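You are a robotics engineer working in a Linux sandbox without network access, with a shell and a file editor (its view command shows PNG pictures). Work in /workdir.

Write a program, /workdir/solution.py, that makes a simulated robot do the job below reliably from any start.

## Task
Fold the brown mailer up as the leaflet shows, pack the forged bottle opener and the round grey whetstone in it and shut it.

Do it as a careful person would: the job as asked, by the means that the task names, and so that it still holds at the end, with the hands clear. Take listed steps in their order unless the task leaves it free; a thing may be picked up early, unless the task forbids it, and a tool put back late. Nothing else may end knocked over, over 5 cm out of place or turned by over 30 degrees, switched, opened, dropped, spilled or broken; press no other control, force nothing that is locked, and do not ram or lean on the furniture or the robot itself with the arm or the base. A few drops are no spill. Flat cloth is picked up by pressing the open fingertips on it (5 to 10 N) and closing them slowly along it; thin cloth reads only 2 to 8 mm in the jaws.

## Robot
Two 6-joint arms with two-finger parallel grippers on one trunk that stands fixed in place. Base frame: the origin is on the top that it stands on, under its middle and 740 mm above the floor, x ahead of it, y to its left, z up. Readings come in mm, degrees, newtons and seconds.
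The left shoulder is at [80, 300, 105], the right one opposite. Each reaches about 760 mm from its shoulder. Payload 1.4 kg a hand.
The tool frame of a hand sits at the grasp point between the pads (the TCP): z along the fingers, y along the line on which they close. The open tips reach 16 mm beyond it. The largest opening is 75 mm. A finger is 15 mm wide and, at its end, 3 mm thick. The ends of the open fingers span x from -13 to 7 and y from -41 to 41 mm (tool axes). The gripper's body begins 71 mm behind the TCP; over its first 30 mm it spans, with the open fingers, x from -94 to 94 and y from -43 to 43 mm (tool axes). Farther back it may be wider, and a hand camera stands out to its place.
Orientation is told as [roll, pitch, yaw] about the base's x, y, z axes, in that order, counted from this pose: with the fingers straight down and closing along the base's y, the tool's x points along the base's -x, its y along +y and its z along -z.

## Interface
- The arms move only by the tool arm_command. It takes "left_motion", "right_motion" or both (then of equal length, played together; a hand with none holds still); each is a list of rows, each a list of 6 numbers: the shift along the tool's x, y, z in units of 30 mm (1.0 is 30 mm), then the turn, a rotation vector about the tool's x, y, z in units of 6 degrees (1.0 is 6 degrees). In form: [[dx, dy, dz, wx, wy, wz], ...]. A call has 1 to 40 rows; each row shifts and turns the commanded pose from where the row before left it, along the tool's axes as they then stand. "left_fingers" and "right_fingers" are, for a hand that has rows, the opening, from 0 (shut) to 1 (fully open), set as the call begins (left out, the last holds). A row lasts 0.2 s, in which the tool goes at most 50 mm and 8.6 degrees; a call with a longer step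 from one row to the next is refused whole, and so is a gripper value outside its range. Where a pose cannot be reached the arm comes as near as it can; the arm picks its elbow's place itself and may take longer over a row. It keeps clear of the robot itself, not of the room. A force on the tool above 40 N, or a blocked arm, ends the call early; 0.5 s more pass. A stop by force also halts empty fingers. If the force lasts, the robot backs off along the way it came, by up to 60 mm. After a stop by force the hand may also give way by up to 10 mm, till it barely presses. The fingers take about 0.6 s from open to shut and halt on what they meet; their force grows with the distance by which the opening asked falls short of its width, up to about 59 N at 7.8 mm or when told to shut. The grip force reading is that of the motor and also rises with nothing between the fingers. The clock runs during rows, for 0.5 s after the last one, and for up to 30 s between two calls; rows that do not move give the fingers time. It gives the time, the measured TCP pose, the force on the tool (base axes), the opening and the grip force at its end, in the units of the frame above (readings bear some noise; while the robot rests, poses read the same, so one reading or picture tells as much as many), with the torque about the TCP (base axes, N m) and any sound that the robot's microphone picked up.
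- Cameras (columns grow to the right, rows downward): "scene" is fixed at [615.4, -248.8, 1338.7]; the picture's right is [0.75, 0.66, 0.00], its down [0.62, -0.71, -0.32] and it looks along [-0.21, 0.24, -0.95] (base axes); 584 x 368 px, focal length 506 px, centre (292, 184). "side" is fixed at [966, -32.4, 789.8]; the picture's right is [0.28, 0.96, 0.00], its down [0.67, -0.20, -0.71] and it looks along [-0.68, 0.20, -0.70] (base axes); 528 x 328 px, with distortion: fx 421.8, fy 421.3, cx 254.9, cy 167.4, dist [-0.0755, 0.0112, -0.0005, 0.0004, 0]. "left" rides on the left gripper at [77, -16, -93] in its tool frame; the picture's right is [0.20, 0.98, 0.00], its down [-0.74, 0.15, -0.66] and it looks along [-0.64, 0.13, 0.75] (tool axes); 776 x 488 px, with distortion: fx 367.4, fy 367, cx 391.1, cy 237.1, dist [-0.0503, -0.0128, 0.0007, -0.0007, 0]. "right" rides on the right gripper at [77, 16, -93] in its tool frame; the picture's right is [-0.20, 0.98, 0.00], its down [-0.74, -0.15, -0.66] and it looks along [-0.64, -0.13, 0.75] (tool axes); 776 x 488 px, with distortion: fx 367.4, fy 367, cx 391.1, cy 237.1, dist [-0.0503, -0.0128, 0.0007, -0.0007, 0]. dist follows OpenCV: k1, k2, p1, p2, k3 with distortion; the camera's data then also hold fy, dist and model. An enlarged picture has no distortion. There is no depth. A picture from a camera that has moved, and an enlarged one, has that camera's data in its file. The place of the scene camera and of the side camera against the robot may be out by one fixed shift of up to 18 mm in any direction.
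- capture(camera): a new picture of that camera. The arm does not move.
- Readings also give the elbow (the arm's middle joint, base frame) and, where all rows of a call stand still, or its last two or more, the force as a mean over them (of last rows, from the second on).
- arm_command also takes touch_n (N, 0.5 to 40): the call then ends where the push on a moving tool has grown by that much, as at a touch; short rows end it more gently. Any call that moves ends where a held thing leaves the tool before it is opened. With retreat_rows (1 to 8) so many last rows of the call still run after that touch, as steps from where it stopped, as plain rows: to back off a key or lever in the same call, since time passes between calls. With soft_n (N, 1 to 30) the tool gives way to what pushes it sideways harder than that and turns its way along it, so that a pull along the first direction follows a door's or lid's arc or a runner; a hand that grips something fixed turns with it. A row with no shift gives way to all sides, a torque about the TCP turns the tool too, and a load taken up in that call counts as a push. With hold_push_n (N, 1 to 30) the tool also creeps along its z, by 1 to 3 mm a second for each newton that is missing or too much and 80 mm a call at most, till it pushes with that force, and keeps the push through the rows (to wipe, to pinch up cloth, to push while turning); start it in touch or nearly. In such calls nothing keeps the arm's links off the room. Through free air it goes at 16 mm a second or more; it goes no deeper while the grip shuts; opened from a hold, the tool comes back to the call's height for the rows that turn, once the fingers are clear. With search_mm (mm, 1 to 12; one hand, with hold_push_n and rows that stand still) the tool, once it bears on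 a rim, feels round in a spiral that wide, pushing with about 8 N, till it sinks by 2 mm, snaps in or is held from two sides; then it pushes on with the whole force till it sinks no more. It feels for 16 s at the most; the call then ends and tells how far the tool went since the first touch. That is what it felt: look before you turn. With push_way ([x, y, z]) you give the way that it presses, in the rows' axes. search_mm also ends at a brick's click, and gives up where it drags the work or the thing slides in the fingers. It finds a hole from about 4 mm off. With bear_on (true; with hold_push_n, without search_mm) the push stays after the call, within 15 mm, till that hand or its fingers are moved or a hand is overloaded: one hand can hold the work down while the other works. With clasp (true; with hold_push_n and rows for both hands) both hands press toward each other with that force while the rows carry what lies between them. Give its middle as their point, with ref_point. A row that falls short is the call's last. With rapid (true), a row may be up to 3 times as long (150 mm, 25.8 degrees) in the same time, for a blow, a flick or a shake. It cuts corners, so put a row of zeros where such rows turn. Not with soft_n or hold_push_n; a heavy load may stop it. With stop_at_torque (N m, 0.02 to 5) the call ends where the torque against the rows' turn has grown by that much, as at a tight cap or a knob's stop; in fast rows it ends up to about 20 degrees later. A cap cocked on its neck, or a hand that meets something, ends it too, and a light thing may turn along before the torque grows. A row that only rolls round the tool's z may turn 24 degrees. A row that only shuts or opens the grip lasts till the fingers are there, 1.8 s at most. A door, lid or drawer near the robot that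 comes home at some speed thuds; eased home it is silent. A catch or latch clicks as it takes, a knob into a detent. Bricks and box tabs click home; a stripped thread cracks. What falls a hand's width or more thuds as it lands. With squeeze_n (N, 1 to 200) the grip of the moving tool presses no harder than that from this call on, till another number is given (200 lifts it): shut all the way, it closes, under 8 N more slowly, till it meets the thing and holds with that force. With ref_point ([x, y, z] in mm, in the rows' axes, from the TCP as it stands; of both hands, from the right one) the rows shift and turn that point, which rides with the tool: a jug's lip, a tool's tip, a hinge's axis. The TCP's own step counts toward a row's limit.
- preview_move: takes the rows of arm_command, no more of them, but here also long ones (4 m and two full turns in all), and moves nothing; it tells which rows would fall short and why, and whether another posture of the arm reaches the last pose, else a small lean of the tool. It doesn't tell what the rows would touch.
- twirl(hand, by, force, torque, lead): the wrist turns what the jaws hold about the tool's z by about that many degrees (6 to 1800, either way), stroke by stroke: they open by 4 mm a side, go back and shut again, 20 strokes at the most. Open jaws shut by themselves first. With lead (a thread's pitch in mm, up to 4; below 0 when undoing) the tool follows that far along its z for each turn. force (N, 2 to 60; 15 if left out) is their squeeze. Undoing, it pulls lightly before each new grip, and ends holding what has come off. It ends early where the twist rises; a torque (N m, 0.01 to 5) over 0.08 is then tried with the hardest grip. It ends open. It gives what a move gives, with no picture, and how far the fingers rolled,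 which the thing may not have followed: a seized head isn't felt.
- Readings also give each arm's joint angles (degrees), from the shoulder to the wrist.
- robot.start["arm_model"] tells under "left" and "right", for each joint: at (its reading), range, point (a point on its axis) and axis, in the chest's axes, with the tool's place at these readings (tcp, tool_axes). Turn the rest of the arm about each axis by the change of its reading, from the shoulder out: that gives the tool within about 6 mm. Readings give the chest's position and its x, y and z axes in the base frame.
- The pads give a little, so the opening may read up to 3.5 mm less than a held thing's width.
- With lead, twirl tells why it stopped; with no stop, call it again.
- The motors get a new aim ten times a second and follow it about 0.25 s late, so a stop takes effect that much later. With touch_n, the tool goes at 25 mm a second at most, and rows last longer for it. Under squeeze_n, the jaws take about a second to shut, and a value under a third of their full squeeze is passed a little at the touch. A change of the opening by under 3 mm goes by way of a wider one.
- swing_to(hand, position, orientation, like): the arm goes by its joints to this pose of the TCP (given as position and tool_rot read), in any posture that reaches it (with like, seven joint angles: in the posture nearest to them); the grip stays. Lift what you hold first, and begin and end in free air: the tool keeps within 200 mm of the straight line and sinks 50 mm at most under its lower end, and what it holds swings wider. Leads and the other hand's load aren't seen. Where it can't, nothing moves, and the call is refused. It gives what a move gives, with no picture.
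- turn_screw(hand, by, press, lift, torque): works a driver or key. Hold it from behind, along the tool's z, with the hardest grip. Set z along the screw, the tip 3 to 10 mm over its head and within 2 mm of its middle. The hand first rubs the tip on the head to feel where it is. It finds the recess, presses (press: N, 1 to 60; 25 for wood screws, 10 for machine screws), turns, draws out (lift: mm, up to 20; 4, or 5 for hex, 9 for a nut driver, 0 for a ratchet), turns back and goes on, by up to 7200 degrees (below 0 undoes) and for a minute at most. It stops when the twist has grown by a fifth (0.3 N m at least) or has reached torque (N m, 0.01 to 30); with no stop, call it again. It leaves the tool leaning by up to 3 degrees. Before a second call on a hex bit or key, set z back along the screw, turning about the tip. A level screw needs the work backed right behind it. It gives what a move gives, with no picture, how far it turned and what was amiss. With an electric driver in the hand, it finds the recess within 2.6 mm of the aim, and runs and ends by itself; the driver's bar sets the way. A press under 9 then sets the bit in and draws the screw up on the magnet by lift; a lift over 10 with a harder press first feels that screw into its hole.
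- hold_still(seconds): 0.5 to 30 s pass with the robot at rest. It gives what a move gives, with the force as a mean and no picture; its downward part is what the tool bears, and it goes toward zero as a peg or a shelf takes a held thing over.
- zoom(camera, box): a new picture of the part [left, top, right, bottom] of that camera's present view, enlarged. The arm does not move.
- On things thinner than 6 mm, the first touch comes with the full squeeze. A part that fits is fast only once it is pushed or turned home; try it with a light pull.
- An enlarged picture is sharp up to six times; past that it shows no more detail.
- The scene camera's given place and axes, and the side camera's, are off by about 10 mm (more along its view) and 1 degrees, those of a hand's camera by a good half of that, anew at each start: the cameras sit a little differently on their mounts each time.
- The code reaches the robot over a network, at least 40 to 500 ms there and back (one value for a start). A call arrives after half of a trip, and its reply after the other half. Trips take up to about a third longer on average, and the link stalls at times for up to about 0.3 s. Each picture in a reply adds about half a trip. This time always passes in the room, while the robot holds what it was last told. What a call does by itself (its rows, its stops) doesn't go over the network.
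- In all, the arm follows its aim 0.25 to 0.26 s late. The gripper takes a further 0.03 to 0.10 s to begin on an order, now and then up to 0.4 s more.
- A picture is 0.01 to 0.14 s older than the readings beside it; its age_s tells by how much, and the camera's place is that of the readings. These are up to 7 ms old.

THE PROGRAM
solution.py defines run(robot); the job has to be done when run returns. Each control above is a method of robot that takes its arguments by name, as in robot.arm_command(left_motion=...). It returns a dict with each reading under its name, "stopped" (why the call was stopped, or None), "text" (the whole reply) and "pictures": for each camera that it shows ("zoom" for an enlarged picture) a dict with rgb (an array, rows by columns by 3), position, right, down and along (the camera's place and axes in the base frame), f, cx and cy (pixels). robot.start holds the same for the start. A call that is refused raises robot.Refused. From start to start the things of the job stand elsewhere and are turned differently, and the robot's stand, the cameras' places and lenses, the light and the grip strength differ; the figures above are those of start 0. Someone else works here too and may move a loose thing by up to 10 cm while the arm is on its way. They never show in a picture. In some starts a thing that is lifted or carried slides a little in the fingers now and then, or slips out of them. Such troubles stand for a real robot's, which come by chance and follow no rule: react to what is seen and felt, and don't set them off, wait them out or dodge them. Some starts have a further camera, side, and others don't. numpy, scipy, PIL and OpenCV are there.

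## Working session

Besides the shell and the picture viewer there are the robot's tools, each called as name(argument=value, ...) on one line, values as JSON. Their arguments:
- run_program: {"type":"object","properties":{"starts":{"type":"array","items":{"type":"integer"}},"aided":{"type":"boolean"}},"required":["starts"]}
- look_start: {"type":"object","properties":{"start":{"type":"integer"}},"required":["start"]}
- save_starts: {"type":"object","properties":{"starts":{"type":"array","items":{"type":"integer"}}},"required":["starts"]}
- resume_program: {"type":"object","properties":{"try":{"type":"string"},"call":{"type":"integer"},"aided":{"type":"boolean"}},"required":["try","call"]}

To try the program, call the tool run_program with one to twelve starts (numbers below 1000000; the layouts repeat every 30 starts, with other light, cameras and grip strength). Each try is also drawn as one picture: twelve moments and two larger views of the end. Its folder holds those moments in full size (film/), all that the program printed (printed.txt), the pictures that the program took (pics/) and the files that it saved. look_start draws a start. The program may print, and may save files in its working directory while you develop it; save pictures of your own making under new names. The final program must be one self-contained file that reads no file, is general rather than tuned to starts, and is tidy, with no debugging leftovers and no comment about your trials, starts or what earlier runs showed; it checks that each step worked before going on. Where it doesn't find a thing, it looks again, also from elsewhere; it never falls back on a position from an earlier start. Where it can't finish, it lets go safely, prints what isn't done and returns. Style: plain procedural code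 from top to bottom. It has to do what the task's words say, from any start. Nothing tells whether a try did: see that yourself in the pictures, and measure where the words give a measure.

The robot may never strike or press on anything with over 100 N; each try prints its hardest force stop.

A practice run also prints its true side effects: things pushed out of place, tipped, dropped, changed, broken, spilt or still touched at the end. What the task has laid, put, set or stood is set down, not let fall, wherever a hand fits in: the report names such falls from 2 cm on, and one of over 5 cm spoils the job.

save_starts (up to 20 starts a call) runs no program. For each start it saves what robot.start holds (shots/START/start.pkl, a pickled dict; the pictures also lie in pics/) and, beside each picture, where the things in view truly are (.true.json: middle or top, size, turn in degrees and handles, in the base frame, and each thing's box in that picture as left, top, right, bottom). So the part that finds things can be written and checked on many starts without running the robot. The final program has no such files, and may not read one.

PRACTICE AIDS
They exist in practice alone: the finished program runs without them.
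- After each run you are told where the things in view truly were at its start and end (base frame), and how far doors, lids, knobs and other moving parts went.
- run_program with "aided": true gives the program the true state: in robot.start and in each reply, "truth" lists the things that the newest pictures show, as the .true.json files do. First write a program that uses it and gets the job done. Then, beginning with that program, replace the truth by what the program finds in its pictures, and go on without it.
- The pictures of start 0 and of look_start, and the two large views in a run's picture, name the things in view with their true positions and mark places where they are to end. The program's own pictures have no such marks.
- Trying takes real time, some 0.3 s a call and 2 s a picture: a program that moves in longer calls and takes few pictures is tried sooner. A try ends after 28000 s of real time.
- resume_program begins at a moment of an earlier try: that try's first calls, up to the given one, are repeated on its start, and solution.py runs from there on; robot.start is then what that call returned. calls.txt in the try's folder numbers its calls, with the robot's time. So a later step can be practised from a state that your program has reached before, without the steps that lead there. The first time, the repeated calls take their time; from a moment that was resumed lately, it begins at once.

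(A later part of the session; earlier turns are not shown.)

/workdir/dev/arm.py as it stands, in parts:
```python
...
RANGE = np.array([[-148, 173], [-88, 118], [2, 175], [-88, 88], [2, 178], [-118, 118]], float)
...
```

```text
truly, at the end (base frame, mm): brown mailer middle [227.0, -3.0, 2.0], turned -92.0 degrees; forged bottle opener middle [209.0, -28.0, 12.0], turned -75.0 degrees; brown mailer inside top [231.0, -3.0, 3.0], turned -92.0 degrees; round grey whetstone middle [230.0, 25.0, 20.0], turned 79.0 degrees; brown mailer left wall top middle [230.0, 92.0, 60.0], turned to 92.6 degrees (shut 90.0, open 0.0); brown mailer right wall top middle [224.0, -98.0, 61.0], turned to 85.0 degrees (shut 90.0, open 0.0); brown mailer left outer wall middle [230.0, 95.0, 31.0], turned to 89.5 degrees (shut 90.0, open 0.0); brown mailer left lid wing middle [229.0, 83.0, 41.0], turned to 93.0 degrees (shut 90.0, open 0.0); brown mailer right outer wall middle [224.0, -102.0, 31.0], turned to 89.5 degrees (shut 90.0, open 0.0); brown mailer right lid wing middle [223.0, -89.0, 41.0], turned to 93.0 degrees (shut 90.0, open 0.0); brown mailer left front ear middle [199.0, 93.0, 31.0], turned to 89.4 degrees (shut 90.0, open 0.0); brown mailer left inner wall middle [230.0, 88.0, 31.0], turned to 86.7 degrees (shut 90.0, open 0.0); brown mailer right inner wall middle [224.0, -94.0, 32.0], turned to 94.3 degrees (shut 90.0, open 0.0); brown mailer right front ear middle [193.0, -97.0, 31.0], turned to 89.4 degrees (shut 90.0, open 0.0); brown mailer left back ear middle [259.0, 91.0, 29.0], turned to 89.5 degrees (shut 90.0, open 0.0); brown mailer right back ear middle [252.0, -99.0, 29.0], turned to 89.5 degrees (shut 90.0, open 0.0)
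truly, parts that move: brown mailer front wall turns from 90 (shut) to 0 (open) degrees: -0 at the start, -3 to 132.7 on the way, 86.7 at the end; brown mailer right front ear turns from 90 (shut) to 0 (open) degrees: -0 at the start, -0 to 138.5 on the way, 89.4 at the end; brown mailer left front ear turns from 90 (shut) to 0 (open) degrees: -0 at the start, -0.1 to 143.2 on the way, 89.4 at the end; brown mailer right outer wall turns from 90 (shut) to 0 (open) degrees: -0 at the start, -2.5 to 90.5 on the way, 89.5 at the end; brown mailer right wall top turns from 90 (shut) to 0 (open) degrees: 0 at the start, 0 to 92.8 on the way, 85 at the end; brown mailer right inner wall turns from 90 (shut) to 0 (open) degrees: 0 at the start, -0.1 to 119 on the way, 94.3 at the end; brown mailer left outer wall turns from 90 (shut) to 0 (open) degrees: -0 at the start, -0.1 to 90.4 on the way, 89.5 at the end; brown mailer right back ear turns from 90 (shut) to 0 (open) degrees: 0 at the start, -1.7 to 134.7 on the way, 89.5 at the end

start 78: the program ran to its end; ended at 1166 s after 607 calls; force stops 1, the hardest at 40 N; side effects: none; picture: runs/063_start78/film.png
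truly, at the start (base frame, mm): brown mailer middle [133.0, -148.0, 2.0], turned 7.0 degrees; forged bottle opener middle [215.0, -399.0, 9.0], turned -2.0 degrees; brown mailer inside top [132.0, -145.0, 3.0], turned 7.0 degrees; round grey whetstone middle [150.0, 164.0, 9.0], turned -168.0 degrees; brown mailer front wall middle [143.0, -230.0, 2.0], turned to -0.0 degrees (shut 90.0, open 0.0); brown mailer right lid wing middle [220.0, 26.0, 2.0], turned to 0.0 degrees (shut 90.0, open 0.0); brown mailer left front ear middle [25.0, -243.0, 2.0], turned to -0.0 degrees (shut 90.0, open 0.0); brown mailer right front ear middle [259.0, -214.0, 2.0], turned to -0.0 degrees (shut 90.0, open 0.0); brown mailer tuck flap middle [103.0, 89.0, 2.0], turned to -0.0 degrees (shut 90.0, open 0.0); brown mailer right back ear middle [240.0, -54.0, 2.0], turned to 0.0 degrees (shut 90.0, open 0.0); brown mailer lid middle [113.0, 13.0, 2.0], turned to -0.0 degrees (shut 90.0, open 0.0); brown mailer left outer wall middle [5.0, -164.0, 2.0], turned to -0.0 degrees (shut 90.0, open 0.0); brown mailer left wall top middle [-27.0, -168.0, 2.0], turned to 0.0 degrees (shut 90.0, open 0.0); brown mailer right outer wall middle [260.0, -133.0, 2.0], turned to -0.0 degrees (shut 90.0, open 0.0); brown mailer right inner wall middle [324.0, -125.0, 2.0], turned to -0.0 degrees (shut 90.0, open 0.0); brown mailer left inner wall middle [-59.0, -172.0, 2.0], turned to 0.0 degrees (shut 90.0, open 0.0)
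truly, at the end (base frame, mm): brown mailer middle [236.0, 8.0, 2.0], turned -90.0 degrees; forged bottle opener middle [220.0, 26.0, 12.0], turned 72.0 degrees; brown mailer inside top [240.0, 8.0, 3.0], turned -90.0 degrees; round grey whetstone middle [245.0, -26.0, 12.0], turned -98.0 degrees; brown mailer left inner wall middle [237.0, 152.0, 80.0], turned to 1.4 degrees (shut 90.0, open 0.0); brown mailer left wall top middle [237.0, 147.0, 48.0], turned to 34.3 degrees (shut 90.0, open 0.0); brown mailer left lid wing middle [234.0, 94.0, 73.0], turned to 91.4 degrees (shut 90.0, open 0.0); brown mailer right wall top middle [235.0, -88.0, 61.0], turned to 85.3 degrees (shut 90.0, open 0.0); brown mailer left back ear middle [266.0, 104.0, 29.0], turned to 87.1 degrees (shut 90.0, open 0.0); brown mailer left outer wall middle [237.0, 126.0, 23.0], turned to 46.5 degrees (shut 90.0, open 0.0); brown mailer right inner wall middle [235.0, -84.0, 32.0], turned to 94.0 degrees (shut 90.0, open 0.0); brown mailer lid middle [246.0, 8.0, 91.0], turned to 52.7 degrees (shut 90.0, open 0.0); brown mailer left front ear middle [208.0, 104.0, 29.0], turned to 87.1 degrees (shut 90.0, open 0.0)
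truly, parts that move: brown mailer front wall turns from 90 (shut) to 0 (open) degrees: -0 at the start, -2.4 to 133.1 on the way, 91.3 at the end; brown mailer right lid wing turns from 90 (shut) to 0 (open) degrees: 0 at the start, -1.8 to 152.2 on the way, 89.8 at the end; brown mailer left front ear turns from 90 (shut) to 0 (open) degrees: -0 at the start, -0.1 to 137.8 on the way, 87.1 at the end; brown mailer right front ear turns from 90 (shut) to 0 (open) degrees: -0 at the start, -0 to 136.4 on the way, 89.4 at the end; brown mailer tuck flap turns from 90 (shut) to 0 (open) degrees: -0 at the start, -6.4 to 136.1 on the way, 71.8 at the end; brown mailer right back ear turns from 90 (shut) to 0 (open) degrees: 0 at the start, -1.7 to 129.5 on the way, 89.5 at the end; brown mailer lid turns from 90 (shut) to 0 (open) degrees: -0 at the start, -4 to 85.8 on the way, 52.7 at the end; brown mailer left outer wall turns from 90 (shut) to 0 (open) degrees: -0 at the start, -0.2 to 90.4 on the way, 46.5 at the end

start 84: the program ran to its end; ended at 895 s after 492 calls; force stops 1, the hardest at 40 N; side effects: none; picture: runs/063_start84/film.png
truly, at the start (base frame, mm): brown mailer middle [369.0, 148.0, 2.0], turned 116.0 degrees; forged bottle opener middle [166.0, -114.0, 9.0], turned 142.0 degrees; brown mailer inside top [365.0, 146.0, 3.0], turned 116.0 degrees; round grey whetstone middle [588.0, 267.0, 9.0], turned -44.0 degrees; brown mailer right front ear middle [391.0, 289.0, 2.0], turned to -0.0 degrees (shut 90.0, open 0.0); brown mailer right outer wall middle [314.0, 263.0, 2.0], turned to -0.0 degrees (shut 90.0, open 0.0); brown mailer right wall top middle [299.0, 293.0, 2.0], turned to 0.0 degrees (shut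 90.0, open 0.0); brown mailer right inner wall middle [285.0, 322.0, 2.0], turned to 0.0 degrees (shut 90.0, open 0.0); brown mailer front wall middle [443.0, 183.0, 2.0], turned to -0.0 degrees (shut 90.0, open 0.0); brown mailer right back ear middle [245.0, 219.0, 2.0], turned to 0.0 degrees (shut 90.0, open 0.0); brown mailer back wall middle [295.0, 112.0, 2.0], turned to -0.0 degrees (shut 90.0, open 0.0); brown mailer left front ear middle [493.0, 77.0, 2.0], turned to -0.0 degrees (shut 90.0, open 0.0); brown mailer right lid wing middle [175.0, 175.0, 2.0], turned to 0.0 degrees (shut 90.0, open 0.0); brown mailer left outer wall middle [425.0, 33.0, 2.0], turned to -0.0 degrees (shut 90.0, open 0.0); brown mailer lid middle [223.0, 78.0, 2.0], turned to -0.0 degrees (shut 90.0, open 0.0); brown mailer left inner wall middle [453.0, -26.0, 2.0], turned to -0.0 degrees (shut 90.0, open 0.0)
truly, at the end (base frame, mm): brown mailer middle [250.0, -55.0, 2.0], turned -97.0 degrees; forged bottle opener middle [482.0, 387.0, 9.0], turned -169.0 degrees; brown mailer inside top [254.0, -56.0, 3.0], turned -97.0 degrees; round grey whetstone middle [588.0, 267.0, 9.0], turned -44.0 degrees; brown mailer right lid wing middle [307.0, -172.0, 110.0], turned to 0.1 degrees (shut 90.0, open 0.0); brown mailer tuck flap middle [335.0, -66.0, 185.0], turned to 0.3 degrees (shut 90.0, open 0.0); brown mailer left lid wing middle [336.0, 43.0, 110.0], turned to -1.4 degrees (shut 90.0, open 0.0); brown mailer lid middle [321.0, -65.0, 110.0], turned to -0.4 degrees (shut 90.0, open 0.0); brown mailer right inner wall middle [229.0, -219.0, 46.0], turned to 51.8 degrees (shut 90.0, open 0.0); brown mailer left inner wall middle [266.0, 65.0, 75.0], turned to 70.6 degrees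 (shut 90.0, open 0.0); brown mailer right back ear middle [272.0, -156.0, 33.0], turned to 85.3 degrees (shut 90.0, open 0.0); brown mailer left wall top middle [268.0, 82.0, 50.0], turned to 9.4 degrees (shut 90.0, open 0.0); brown mailer right wall top middle [230.0, -213.0, 15.0], turned to 20.2 degrees (shut 90.0, open 0.0); brown mailer right outer wall middle [234.0, -182.0, 8.0], turned to 11.6 degrees (shut 90.0, open 0.0); brown mailer right front ear middle [200.0, -155.0, 33.0], turned to 61.7 degrees (shut 90.0, open 0.0); brown mailer left outer wall middle [265.0, 61.0, 24.0], turned to 49.9 degrees (shut 90.0, open 0.0)
truly, parts that move: brown mailer right front ear turns from 90 (shut) to 0 (open) degrees: -0 at the start, -2.7 to 139 on the way, 61.7 at the end; brown mailer right outer wall turns from 90 (shut) to 0 (open) degrees: -0 at the start, -2.7 to 90.4 on the way, 11.6 at the end; brown mailer right wall top turns from 90 (shut) to 0 (open) degrees: 0 at the start, 0 to 89 on the way, 20.2 at the end; brown mailer right inner wall turns from 90 (shut) to 0 (open) degrees: 0 at the start, -0.1 to 118.5 on the way, 51.8 at the end; brown mailer front wall turns from 90 (shut) to 0 (open) degrees: -0 at the start, -7.7 to 135.8 on the way, 90.5 at the end; brown mailer right back ear turns from 90 (shut) to 0 (open) degrees: 0 at the start, -1.8 to 148.9 on the way, 85.3 at the end; brown mailer back wall turns from 90 (shut) to 0 (open) degrees: -0 at the start, -0.1 to 138.7 on the way, 78.5 at the end; brown mailer left front ear turns from 90 (shut) to 0 (open) degrees: -0 at the start, -2.7 to 143.6 on the way, 80.7 at the end
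```

```bash
cd /workdir; cat > dev/ov.sh <<'E'
#!/bin/bash
# overview of a run
for d in /workdir/runs/$1*; do echo "== $(basename $d) $(grep -E "^MARK s[0-9]" $d/log.txt | awk '{printf "%s:%s ",substr($2,2),$3}')"; grep -E "REMARK|FAILED|Trouble|Error|RANGE|Not done" $d/log.txt | grep -v "left the tool" | sed -E "s/np.float64//; s/ \| box.*//; s/ hand out of reach, approached as far as the arm can//; s/<run_path>.//; s/look ([lr])[a-z]+ ([0-9]+) FAILED/\1\2F/; s/REMARK ([0-9]+) \['heard: ([a-z, ]*).*/\1 \2/; s/REMARK ([0-9]+) .*stopped in row [0-9]+ \(([lr]).*passed its limit.*/\1 \2STOP/; s/REMARK ([0-9]+) ..([lr]).*would meet (the [a-z']+ [a-z]+).*short by ([0-9.]+).*/\1 \2 meets \3 \4/; s/RANGE ([lr]).*/\1RANGE/; s/Trouble: (the )?/!/" | uniq | cut -c1-110 | tr '\n' ';' | sed 's/  */ /g' | cut -c1-${2:-420}; echo; done
E
dev/ov.sh 063
```

```text
== 063_start60 1:16 2:31 3:31 4:76 5:100 6:139 7:154 8:169 9:209 10:246 11:255 12:276 13:297 14:311 15:336 16:361 17:386 18:418 
 202 click, click; 239 click, click;

== 063_start63 1:16 2:30 3:30 4:84 5:108 6:148 7:163 8:178 9:220 10:257 11:266 12:287 13:314 14:328 15:353 16:378 17:403 18:435 
 120 lSTOP; 213 click, click; 250 click, click;

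== 063_start64 1:51 2:51 3:66 4:120 5:144 6:184 7:199 8:214 9:256 10:356 11:365 12:386 13:628 14:642 15:667 16:692 17:717 18:800 
 156 lSTOP; 249 click, click;!side wall's tabs did not click.;!whetstone could not be picked up.; rRANGE;!whetstone could not be picked up.; rRANGE; lRANGE; 596 l meets the robot's body 4.0;!a move was stopped: out of reach.; rRANGE; l619F; l694F; l750F;!lid panel stands at only 24 degrees.; rRANGE; lRANGE;

== 063_start68 1:11 2:25 3:25 4:81 5:96 
 r133F;!front panel stands at only 45 degrees.;!front panel stands at only 44 degrees.;!front panel stands at only 48 degrees.; rRANGE;!front panel stands at only 44 degrees.; rRANGE;Not done: raise the front and back walls;

== 063_start70 1:16 2:30 3:30 4:84 5:108 6:147 7:162 8:177 9:276 
!side wall's tabs did not click.; lRANGE; 273 click, click;!side wall's tabs did not click.;!front wall is not between the fingers.; lRANGE;!front wall is not between the fingers.; lRANGE;!front wall is not between the fingers.; lRANGE;Not done: lock the left side wall;

== 063_start72 1:16 2:30 3:30 4:84 5:108 6:148 7:163 8:178 9:219 10:256 11:265 12:286 13:313 14:327 15:352 16:377 17:402 18:434 
 120 lSTOP; 212 click, click; 249 click, click;

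== 063_start73 1:16 2:56 3:56 4:110 5:134 
 146 lSTOP; r172F;!front panel stands at only 46 degrees.; r195F;!front panel stands at only 49 degrees.; r218F;!front panel stands at only 49 degrees.;!front panel stands at only 48 degrees.; rRANGE;Not done: raise the front and back walls;

== 063_start74 1:16 2:85 3:85 4:130 5:154 
 62 rSTOP; r191F;!front panel stands at only 43 degrees.; r214F;!front panel stands at only 43 degrees.;!front panel stands at only 44 degrees.; rRANGE;!front panel stands at only 44 degrees.; rRANGE;Not done: raise the front and back walls;

== 063_start76 1:16 2:30 3:30 4:84 5:108 6:147 7:162 8:177 9:218 10:255 11:264 12:285 13:314 14:328 15:353 16:378 17:403 18:435 
 211 click, click; 248 click, click;

== 063_start78 1:16 2:16 3:30 4:75 5:99 6:139 7:154 8:169 9:211 10:265 11:274 12:393 13:414 14:428 15:453 16:478 17:503 
 111 lSTOP; 204 click, click; l250F; l251F;!mailer does not look as it should.; rRANGE; lRANGE;!bottle opener could not be picked up.; rRANGE; REMARK 339 ['right: row 6 (row 6: joint 4 at its end (1 is at the shoulder); short by 12.0 mm and 0.0 degre; lRANGE; r349F;!bottle opener slipped out of the fingers.; lRANGE; l480F;!lid panel stands at only 50 degrees.; rRANGE; lRANGE;!right arm cannot reach that far.; l590F; 

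== 063_start84 1:16 2:30 3:30 4:84 5:108 6:148 7:163 8:178 9:288 
 138 lSTOP;!side wall's tabs did not click.; REMARK 263 ['the left forearm leant on something, up to 6 N']; r274F; r275F;!mailer does not look as it should.; lRANGE;!side wall's tabs did not click.; rRANGE; REMARK 383 ['right: row 5 (row 5: joint 4 at its end (1 is at the shoulder); short by 6.0 mm and 0.0 degree;!side wall's tabs did not click.; rRANGE;!side wall's tabs did not click.; rRANGE;Not done: lock the left
```

```bash
cd /workdir; ls dev; wc -l dev/*.py; cat dev/build.py
```

```text
an.py
arm.py
build.py
carry.py
clear.py
dbg.py
dry.py
e1.py
e10.py
e11.py
e12.py
e13.py
e14.py
e15.py
e16.py
e17.py
e18.py
e19.py
e2.py
e20.py
e21.py
e22.py
e23.py
e24.py
e25.py
e26.py
e27.py
e28.py
e29.py
e3.py
e30.py
e31.py
e32.py
e33.py
e34.py
e4.py
e5.py
e6.py
e7.py
e8.py
e9.py
find.py
fit.py
fit_old.py
fold.py
ft.py
job.py
kin.py
last.sh
lib0.py
lid.sh
ll.sh
logs.sh
lp.sh
main.py
model.py
model_old.py
opt.py
ov.sh
pack.py
rep.py
rl.py
rng.sh
see.py
selfc.py
selffit.py
sheet.py
sim.py
util.py
vt.py
where.py
    12 dev/an.py
   255 dev/arm.py
    28 dev/build.py
   407 dev/carry.py
    34 dev/clear.py
    56 dev/dbg.py
    29 dev/dry.py
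    22 dev/e1.py
    16 dev/e10.py
     4 dev/e11.py
     7 dev/e12.py
    15 dev/e13.py
    45 dev/e14.py
    26 dev/e15.py
     6 dev/e16.py
     5 dev/e17.py
    20 dev/e18.py
    11 dev/e19.py
    17 dev/e2.py
     6 dev/e20.py
    22 dev/e21.py
    22 dev/e22.py
    11 dev/e23.py
     4 dev/e24.py
    10 dev/e25.py
    17 dev/e26.py
    15 dev/e27.py
     6 dev/e28.py
    32 dev/e29.py
    17 dev/e3.py
     6 dev/e30.py
     5 dev/e31.py
     2 dev/e32.py
     8 dev/e33.py
     6 dev/e34.py
    30 dev/e4.py
    15 dev/e5.py
    13 dev/e6.py
    16 dev/e7.py
    21 dev/e8.py
    17 dev/e9.py
   133 dev/find.py
   137 dev/fit.py
   100 dev/fit_old.py
   291 dev/fold.py
    43 dev/ft.py
   235 dev/job.py
    24 dev/kin.py
    98 dev/lib0.py
    94 dev/main.py
   135 dev/model.py
   133 dev/model_old.py
    37 dev/opt.py
   156 dev/pack.py
    12 dev/rep.py
    12 dev/rl.py
   142 dev/see.py
    20 dev/selfc.py
    48 dev/selffit.py
     9 dev/sheet.py
   160 dev/sim.py
    27 dev/util.py
    24 dev/vt.py
     8 dev/where.py
  3394 total
"""build.py EXPERIMENT [RUN:CALL|RUN:MARK ...]: assembles a development solution.py"""
import sys,base64,zlib,os,pickle,glob,re
parts=['model','fit','arm','see']+[p for p in('find','job','fold','carry','pack','main') if os.path.exists(f'/workdir/dev/{p}.py')]+['dbg',sys.argv[1]]
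s=''.join(open(f'/workdir/dev/{p}.py').read() for p in parts); B=[]
for a in sys.argv[2:]:
    r,c=a.split(':')
    for d in sorted(glob.glob(f'/workdir/runs/{int(r):03d}_*' if r.isdigit() else '/workdir/runs/'+r)):
        m=[c] if c.isdigit() else re.findall(r'MARK %s (\d+)'%c,open(d+'/log.txt').read())
        if not m: continue
        L=[l for l in pickle.load(open(d+'/log.pkl','rb')) if l[0]<=int(m[-1])]; T={}
        for l in L:
            for t in l[2].get('truth') or []: T[t['name'].replace('brown mailer ','')]=dict(t,n=l[0])
        R=L[-1][3]['reply']; print(os.path.basename(d),'call',L[-1][0],L[-1][1])
        B.append((list(map(float,[*R['left_elbow'],*R['right_elbow'],*R['left_position'],*R['right_position']])),base64.b64encode(zlib.compress(pickle.dumps((L[-1][0],L[-1][3],T)))).decode()))
s+='\nBLOB=%r\n'%B
s+='''
def run(robot):
    try:
        if BLOB:
            R=robot.start; k=np.r_[R['left_elbow'],R['right_elbow'],R['left_position'],R['right_position']] if 'left_elbow' in R else 0
            restore(robot,min(BLOB,key=lambda b:np.abs(np.array(b[0])-k).sum())[1])
        else: begin(robot); _note(robot.start)
        trial()
    except Exception:
        import traceback; print(traceback.format_exc()[-700:])
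    dump()
'''
open('/workdir/solution.py','w').write(s)
```

```bash
cd /workdir; cat dev/fold.py
```

```text
def porch(s, camera=45):
    """Where the hand on side s waits and looks, clear of the flaps."""
    return pose([190 * s, -5, 95], posed(s, 18, -8, camera))


def withdraw(s, shift, *way, end=True):
    """Takes a hand off the card by a shift, then along that way to its porch."""
    hand = HAND[s]
    place, axes = hand_pose(hand)
    ease = [pose(place, axes, push=-3 * UP), pose(place + 3 * UP, axes)] if state["extra"][hand].any() else []
    move(hand, ease + [pose(place + shift, axes), *way] + [porch(s)] * end, step=25, turn=8)


def hold(s, place, axes, force=16, way=(), up=70, loose=None, opening=0):
    """Presses the mailer on the table with a hand's shut fingers."""
    place = np.array(place, float)
    move(HAND[s], [*way, pose(place + up * UP, axes), pose(place + 22 * UP, axes)], opening, step=25, turn=8)
    doubt(3, 1.5)
    look(HAND[s], loose)
    move(HAND[s], [pose(place + 5 * UP, axes), pose(place - UP, axes)] + [pose(place - UP, axes, push=-k * force * UP) for k in (0.4, 0.7, 1)], step=8)


def behind_front(angle, out, push=0.0, away=0.0, up=0.0, opening=40):
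    """The right hand's nearer finger on the front wall: at its edge while it is low, then on its outer face."""
    axes = spin(X, 15) @ posed(1, out, 0, 0)
    depth = np.clip(58.6 * np.sin(np.radians(angle)) - 4, 4, 15) if angle < 75 else 0
    place = on_panel("front", {"front": angle}, 25, -111.1 + 14 * (angle >= 75))[0]
    point = [0, -np.sign(axes[1, 1]) * opening / 2, 16 - depth]
    return pose(place - away * Y + up * UP, axes, point, push * spin(-X, angle - 90 if angle > 90 else -(90 - angle) / 3) @ Y)


def grasp_front():
    """Draws the front wall upright and takes it between the right hand's fingers."""
    angle = fold("front")
    move("right", [behind_front(angle, 30, away=12, up=60), behind_front(angle, 30, away=12, up=14)], 40)
    doubt(2, 1)
    see("right", {"front": 5})
    angle = fold("front")
    move("right", [behind_front(angle, 30, away=9), behind_front(angle, 30, 1)], step=6); say("met", "right")
    for angles in (np.arange(angle, 50, 8), (54, 64, 74, 88)):
        move("right", [behind_front(a, 24 + a / 4, 2.5) for a in angles], step=6); say("drawn", "right")
    move("right", [behind_front(88, 46, opening=12)], 12)
    move("right", [cranked(0, -10)], step=10)
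    grip("right", 0); say("gripped", "right")
    if width("right") < 1:
        raise Stuck("the front wall is not between the fingers")
    state["folds"]["front"] = 80


def cranked(back, roll, slid=0.0, press=0.0, drive=0.0, away=0.0):
    """The right hand on the front wall, with the base swung up about the back crease; it rolls as far as it can."""
    axes = posed(1, 48, 0, 0)
    for short, less in product(range(0, 20, 2), range(25)):
        base, turn = spin(-X, back - short), spin(-X, roll - less)
        place = [25, 52.5 - slid, CARD / 2] + base @ Y * -105 + turn @ (32 * UP - away * axes[:, 2])
        waypoint = pose(place, turn @ axes, push=base @ (press * Y + drive * UP))
        if solve("right", waypoint)[2] > 1.5:
            break
    return waypoint


def raise_front():
    """Folds the front wall well past upright with a fingertip, so that it stays standing."""
    angle = fold("front")
    move("right", [behind_front(angle, 30, away=12, up=40), behind_front(angle, 30, away=8)], 40)
    move("right", [behind_front(a, 30, 2) for a in np.arange(angle, 130, 10)] + [behind_front(142, 30, 4)], step=10); say("over", "right"); shot("front", (500, -100, 200))
    call("hold_still", seconds=12)
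    move("right", [behind_front(a, 30) for a in (125, 100, 70)] + [behind_front(70, 30, away=6, up=40)], step=15)
    state["folds"]["front"] = 78
    confirm("right", "front", 58, {}); say("front", "right")


def raise_back():
    """Creases the back wall: with it flat on the table, the base is swung right over it by the front wall."""
    withdraw(-1, [-20, 20, 30], end=False)
    move("right", [cranked(0, 4, 40, 0, -1)], step=10); say("nearer", "right")
    state["belief"][:2] -= 40 * box_frame()[1][:2, 1]
    state["folds"]["front"] = 94
    doubt(4, 2)
    hold(-1, [-50, 82, CARD], posed(-1, 33, 28, 8), 16, up=30)
    move("right", [cranked(back, 4 + back / 5, 0, back / 18, 0.5 + back / 40) for back in range(8, 109, 10)], step=14); say("cranked", "right", "left"); shot("cranked", (500, -100, 200))
    withdraw(-1, [-25, 22, 15], pose([-215, 140, 80], posed(-1, 30, 15, 8)), pose([-260, 110, 130], posed(-1, 25, 0, 8)), end=False); say("left", "right")
    for back, roll in ((120, 32), (132, 39), (143, 45)):
        move("right", [cranked(back, roll, 0, 5, back / 32)], step=12); say("over", "right")
    move("right", [cranked(150, 45, 0, 5, 7)], step=12); say("over", "right")
    call("hold_still", seconds=25)
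    move("right", [cranked(back, 4 + back / 4.5) for back in (126, 110, 90, 70, 50, 30, 15, 0)], step=16); say("flat", "right"); shot("flat", (500, -100, 200))
    move("right", [cranked(0, -10, -40, 0, -1)], step=10)
    state["belief"][:2] += 40 * box_frame()[1][:2, 1]
    state["folds"].update(back=72, front=80)
    doubt(4, 2)
    hold(-1, [-60, 22, CARD], posed(-1, 30, -3, 0), way=[porch(-1)], up=90, loose={"back": 8, "lid": 4})
    grip("right", 30)
    move("right", [cranked(0, -12, away=65)]); say("free")
    state["folds"].update(front=45)
    confirm("right", "back", 55, {"front": 10}); say("free"); shot("free", (500, -100, 200))


def raise_walls():
    travel({HAND[s]: [porch(s)] for s in HAND}, {"left": 0})
    if fold("back") < 55:
        hold(-1, [0, 25, CARD], posed(-1, 34, 12, 0))
        grasp_front()
        raise_back()
    else:
        hold(-1, [-60, 22, CARD], posed(-1, 30, -3, 0), up=90)
    raise_front()
    withdraw(-1, [-20, 0, 70])
    move("right", [porch(1)], step=25, turn=8)


def fold_ear(s, wall):
    """Sweeps an ear far round with a fingertip, so that it stays turned in."""
    hand, name, sy = HAND[s], wall + " ear" + TAG[s], 1 if wall == "back" else -1
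    stance = {"front": [(42, -13, 110), (44, -13, 110), (46, -13, 110), (48, -13, 112), (48, -13, 115)],
              "back": [(60, 0, 80), (58, -10, 95), (54, -18, 112), (50, -25, 125), (45, -28, 133)]}[wall]

    def behind(angle, off=3.0, push=0.0, shift=(0, 0, 0)):
        place, panel = on_panel(name, {name: angle}, s * 129, sy * 74.5, off)
        axes = posed(s, *[np.interp(angle, (0, 35, 70, 105, 140), values) for values in zip(*stance)])
        return pose(place + np.array(shift) * [s, 1, 1], axes, push=push * panel[:, 2])

    move(hand, [pose([195 * s, sy * 45, 70], behind(0)[1]), behind(0, 18, 0, (42, 0, 26))], 0, step=25, turn=8)
    doubt(2, 1)
    see(hand, {wall: 4, name: 4})
    move(hand, [behind(0, 16)] + [behind(a, 3, 1.2) for a in range(0, 131, 15)] + [behind(142, 3, 1.6)], step=12, rest=15); say("swept", hand); shot(name, (400 * s, -200, 300))
    move(hand, [behind(a, 4) for a in (125, 100, 75)] + [behind(60, 10), behind(60, 14, 0, (30, 0, 25))], step=14)
    state["folds"][name] = 78
    confirm(hand, name, 62, {wall: 6}); say("ear", hand)


def fold_ears(s):
    hold(-s, [-12 * s, 0, CARD], posed(-s, 32, -4, 0), up=90)
    for wall in ("front", "back"):
        if fold(wall + " ear" + TAG[s]) < 62:
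            fold_ear(s, wall)
    move(HAND[s], [porch(s)], step=25, turn=8)
    withdraw(-s, [-35 * s, 0, 85])


def on_wall(s, tip=0.0, press=0.0, away=0.0):
    """The hand on side s with the front wall between its fingers, and the mailer tipped toward that side."""
    axes = spin(X, 90 - fold("front")) @ posed(s, 33, 0, 0)
    place = on_panel("front", {}, 38 * s, -84.5, -CARD / 2)[0] - away * axes[:, 2]
    edge, turn = X * 99 * s, spin(s * Y, tip)
    return pose(edge + turn @ (place - edge), turn @ axes, push=-press * UP)


def grasp_wall(s, least, aside=0):
    """The hand on side s takes the front wall, holds it at least that steep, and slides the mailer
    to its stand, or that far along its length from there."""
    hand = HAND[s]
    move(hand, [pose([110 * s, -60, 120], posed(s, 30, -8, 10)), on_wall(s, away=58)], 36, step=25, turn=8)
    doubt(3, 1.5)
    see(hand, {"front": 8})
    move(hand, [on_wall(s)], step=10)
    grip(hand, 0); say("holding", hand)
    if not 1 < width(hand) < 8:
        raise Stuck("the front wall is not between the fingers")
    state["folds"]["front"] = max(fold("front"), least)
    state["belief"][:3] = STAND - [0, aside, 0]
    move(hand, [on_wall(s, press=1)], step=10, turn=3)
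    follow(hand, on_wall(s)[0][0])
    doubt(4, 2)


def let_go_wall(s, *angles):
    """Takes the strain off the front wall, lets it back to these angles and opens the fingers."""
    for angle in (fold("front"), *angles):
        state["folds"]["front"] = angle
        move(HAND[s], [on_wall(s)], rest=1)
    grip(HAND[s], 20)
    move(HAND[s], [on_wall(s, away=60)], step=15)


def follow(hand, x):
    """The mailer has gone along its length with this hand, which is at x on it."""
    state["belief"][:2] += (hand_pose(hand)[0][0] - x) * box_frame()[1][:2, 0]


def press_ears(s):
    """Presses both ears on side s down with the two fingertips, which holds the front and back walls upright."""
    hand, ears = HAND[s], {"front ear" + TAG[s]: -1, "back ear" + TAG[s]: 1}

    def astride(walls, up=0.0, force=0.0):
        front, back = (on_panel(name, walls, 132.2 * s, 99.4 * sy, -CARD / 2)[0] for name, sy in ears.items())
        across = unit(back - front)
        axes = pointing(np.cross(across, np.cross(posed(s, 25, 0, 0)[:, 2], across)), s * np.cross(across, UP))
        return pose((front + back) / 2 + up * UP, axes, push=-force * UP), np.linalg.norm(back - front) - 3

    loose = {"front": 4, "back": 3, **dict.fromkeys(ears, 8)}
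    for up in (50, 14):
        waypoint, opening = astride({}, up)
        move(hand, [waypoint], opening)
        doubt(2, 1)
        look(hand, loose)
    waypoint, opening = astride({})
    move(hand, [astride({}, 5)[0], waypoint, astride({}, 0, 5)[0]], opening, step=5); say("landed", hand)
    for t in (0.5, 1):
        waypoint, opening = astride({name: fold(name) + t * (goal - fold(name)) for name, goal in zip(loose, (93, 93, 90, 90))}, 0, 7)
        move(hand, [waypoint], opening, step=3, squeeze_n=8); say("pressed", hand)
    state["folds"].update(front=90, back=90)


def over_side(s, at, outer, curl, out, front, opening, push=0.0, off=2.0):
    """The hand on side s with its inner fingertip on the side flap, that far from the mailer's middle."""
    tag, top = TAG[s], min(curl * 0.5, 60)
    folds = {"outer" + tag: outer, "top" + tag: top, "inner" + tag: curl - top}
    place, panel = on_panel(("outer" if at < 160 else "inner") + tag, folds, at * s, -5, off)
    axes = posed(s, out, -front, 90)
    return pose(place, axes, TIP + Y * np.sign(-s * axes[0, 1]) * opening / 2, push * panel[:, 2])


def raise_side(s):
    """One hand tips the mailer, so that the other gets a finger under the side flap and sweeps it up and over."""
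    hand, holder = HAND[s], HAND[-s]
    grasp_wall(-s, 77 if s == 1 else 83, -s * 30)
    start = over_side(s, 153, 33, 0, 50, 0, 24)
    move(hand, [pose([250 * s, 5, 80], posed(s, 42, 0, 90))], 24, step=25, turn=8)
    look(hand, {"back": 5}); say("shifted", hand, holder)
    before = hand_pose(holder)[0][0]
    move(holder, [on_wall(-s, tip=23)], turn=4); say("tipped", holder)
    move(hand, [pose([215 * s, -5, 45], *start[1:3]), start], step=15); shot("under", (0, -500, 200))
    move(holder, [on_wall(-s), on_wall(-s, press=16)], turn=4); say("lowered", hand, holder); shot("lowered", (0, -500, 200))
    follow(holder, before)
    rows = ((153, 48, 0, 48, 2), (153, 62, 0, 45, 5), (153, 76, 0, 42, 8))
    move(hand, [over_side(s, *row, 24, 1.5) for row in rows], step=8); say("raised", hand); shot("raised", (0, -500, 200))
    state["folds"]["front"] = 92
    move(holder, [on_wall(-s, press=16)])
    rows = ((170, 80, 6, 38, 11), (184, 88, 22, 34, 14), (194, 92, 46, 32, 16), (194, 94, 70, 28, 21), (194, 94, 96, 26, 26))
    move(hand, [over_side(s, *row, 60, 1.2) for row in rows], 60, step=9); say("over", hand, holder)
    move(hand, [over_side(s, 194, 92, 102, 24, 27, 48, 1.5)], 48, step=8); say("caught", hand, holder)
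    let_go_wall(-s, 83)
    state["folds"].update({name + TAG[s]: angle for name, angle in (("outer", 88), ("top", 70), ("inner", 32), ("front ear", 90), ("back ear", 90))})
    shot("caught", (200, -500, 200)); mark("over" + TAG[s])


def roll_side(s):
    """Pinches the inner side wall down over the ears. Rolling the shut fingers outward lifts its tabs
    over the floor; rolling them inward drives the tabs into their slots."""
    hand, tag = HAND[s], TAG[s]

    def rolled(out, force=0.0):
        return pose(place, posed(s, out, -27, 90), push=-force * UP)

    for curl, out, opening in ((116, 19, 41), (132, 8, 35), (146, -4, 30), (152, -13, 27)):
        move(hand, [over_side(s, 192, 90, curl, out, 27, opening, off=0)], opening, step=8, rest=1, squeeze_n=30); say("pinch", hand); fine(tag)
        follow(hand, hand_goal(hand)[0])
    place = hand_pose(hand)[0] + 3 * s * X + 2 * UP
    move(hand, [rolled(-13)], 0, rest=2); say("shut", hand); fine(tag)
    for out in (-7, -2, 3, 8):
        move(hand, [rolled(out)], turn=1); say("roll", hand); fine(tag)
        if width(hand) < 10:
            break
    place = hand_pose(hand)[0]
    for out in (-9, -13, -17):
        move(hand, [rolled(out, 8)], turn=1); say("back", hand); fine(tag)
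        if state["clicks"] > 1:
            break
    move(hand, [rolled(-8)], 26, rest=1, squeeze_n=200); say("opened", hand); fine(tag)
    mark("rolled" + tag)
    follow(hand, 95.5 * s + hand_pose(hand)[0][0] - place[0])
    place = np.array([93.0 * s, -5, 62])
    move(hand, [pose(place + 14 * UP, rolled(0)[1])], step=10)
    move(hand, [pose(place + 10 * UP, rolled(0)[1])], 0, rest=2)
    move(hand, [rolled(0, force) for force in (0, 6, 11, 16)], step=4); say("home", hand); fine(tag)
    state["folds"].update({name + tag: 90 for name in ("outer", "top", "inner", "front ear", "back ear")}, front=84, back=85)


def close_side(s):
    """Folds a side flap up, over the ears and down, till its two tabs click into the floor."""
    state["clicks"] = 0
    if fold("outer" + TAG[s]) > 82:
        return
    raise_side(s)
    kept = state["belief"][:3].copy()
    if s == 1:
        press_ears(-s)
    else:
        hold(-s, [-95 * s, -18, 62], posed(-s, 43, -16, 90), 12, up=50)
    state["belief"][:3] = kept
    mark("pressed" + TAG[s])
    roll_side(s)
    withdraw(s, [15 * s, -10, 40])
    withdraw(-s, [-10 * s, 0, 40])
    doubt(5, 2)
    see(HAND[s], {"front": 6, "back": 6}); say("side"); shot("side", (0, -500, 300)); fine(TAG[s])
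    if not state["clicks"]:
        raise Stuck("the side wall's tabs did not click")
```

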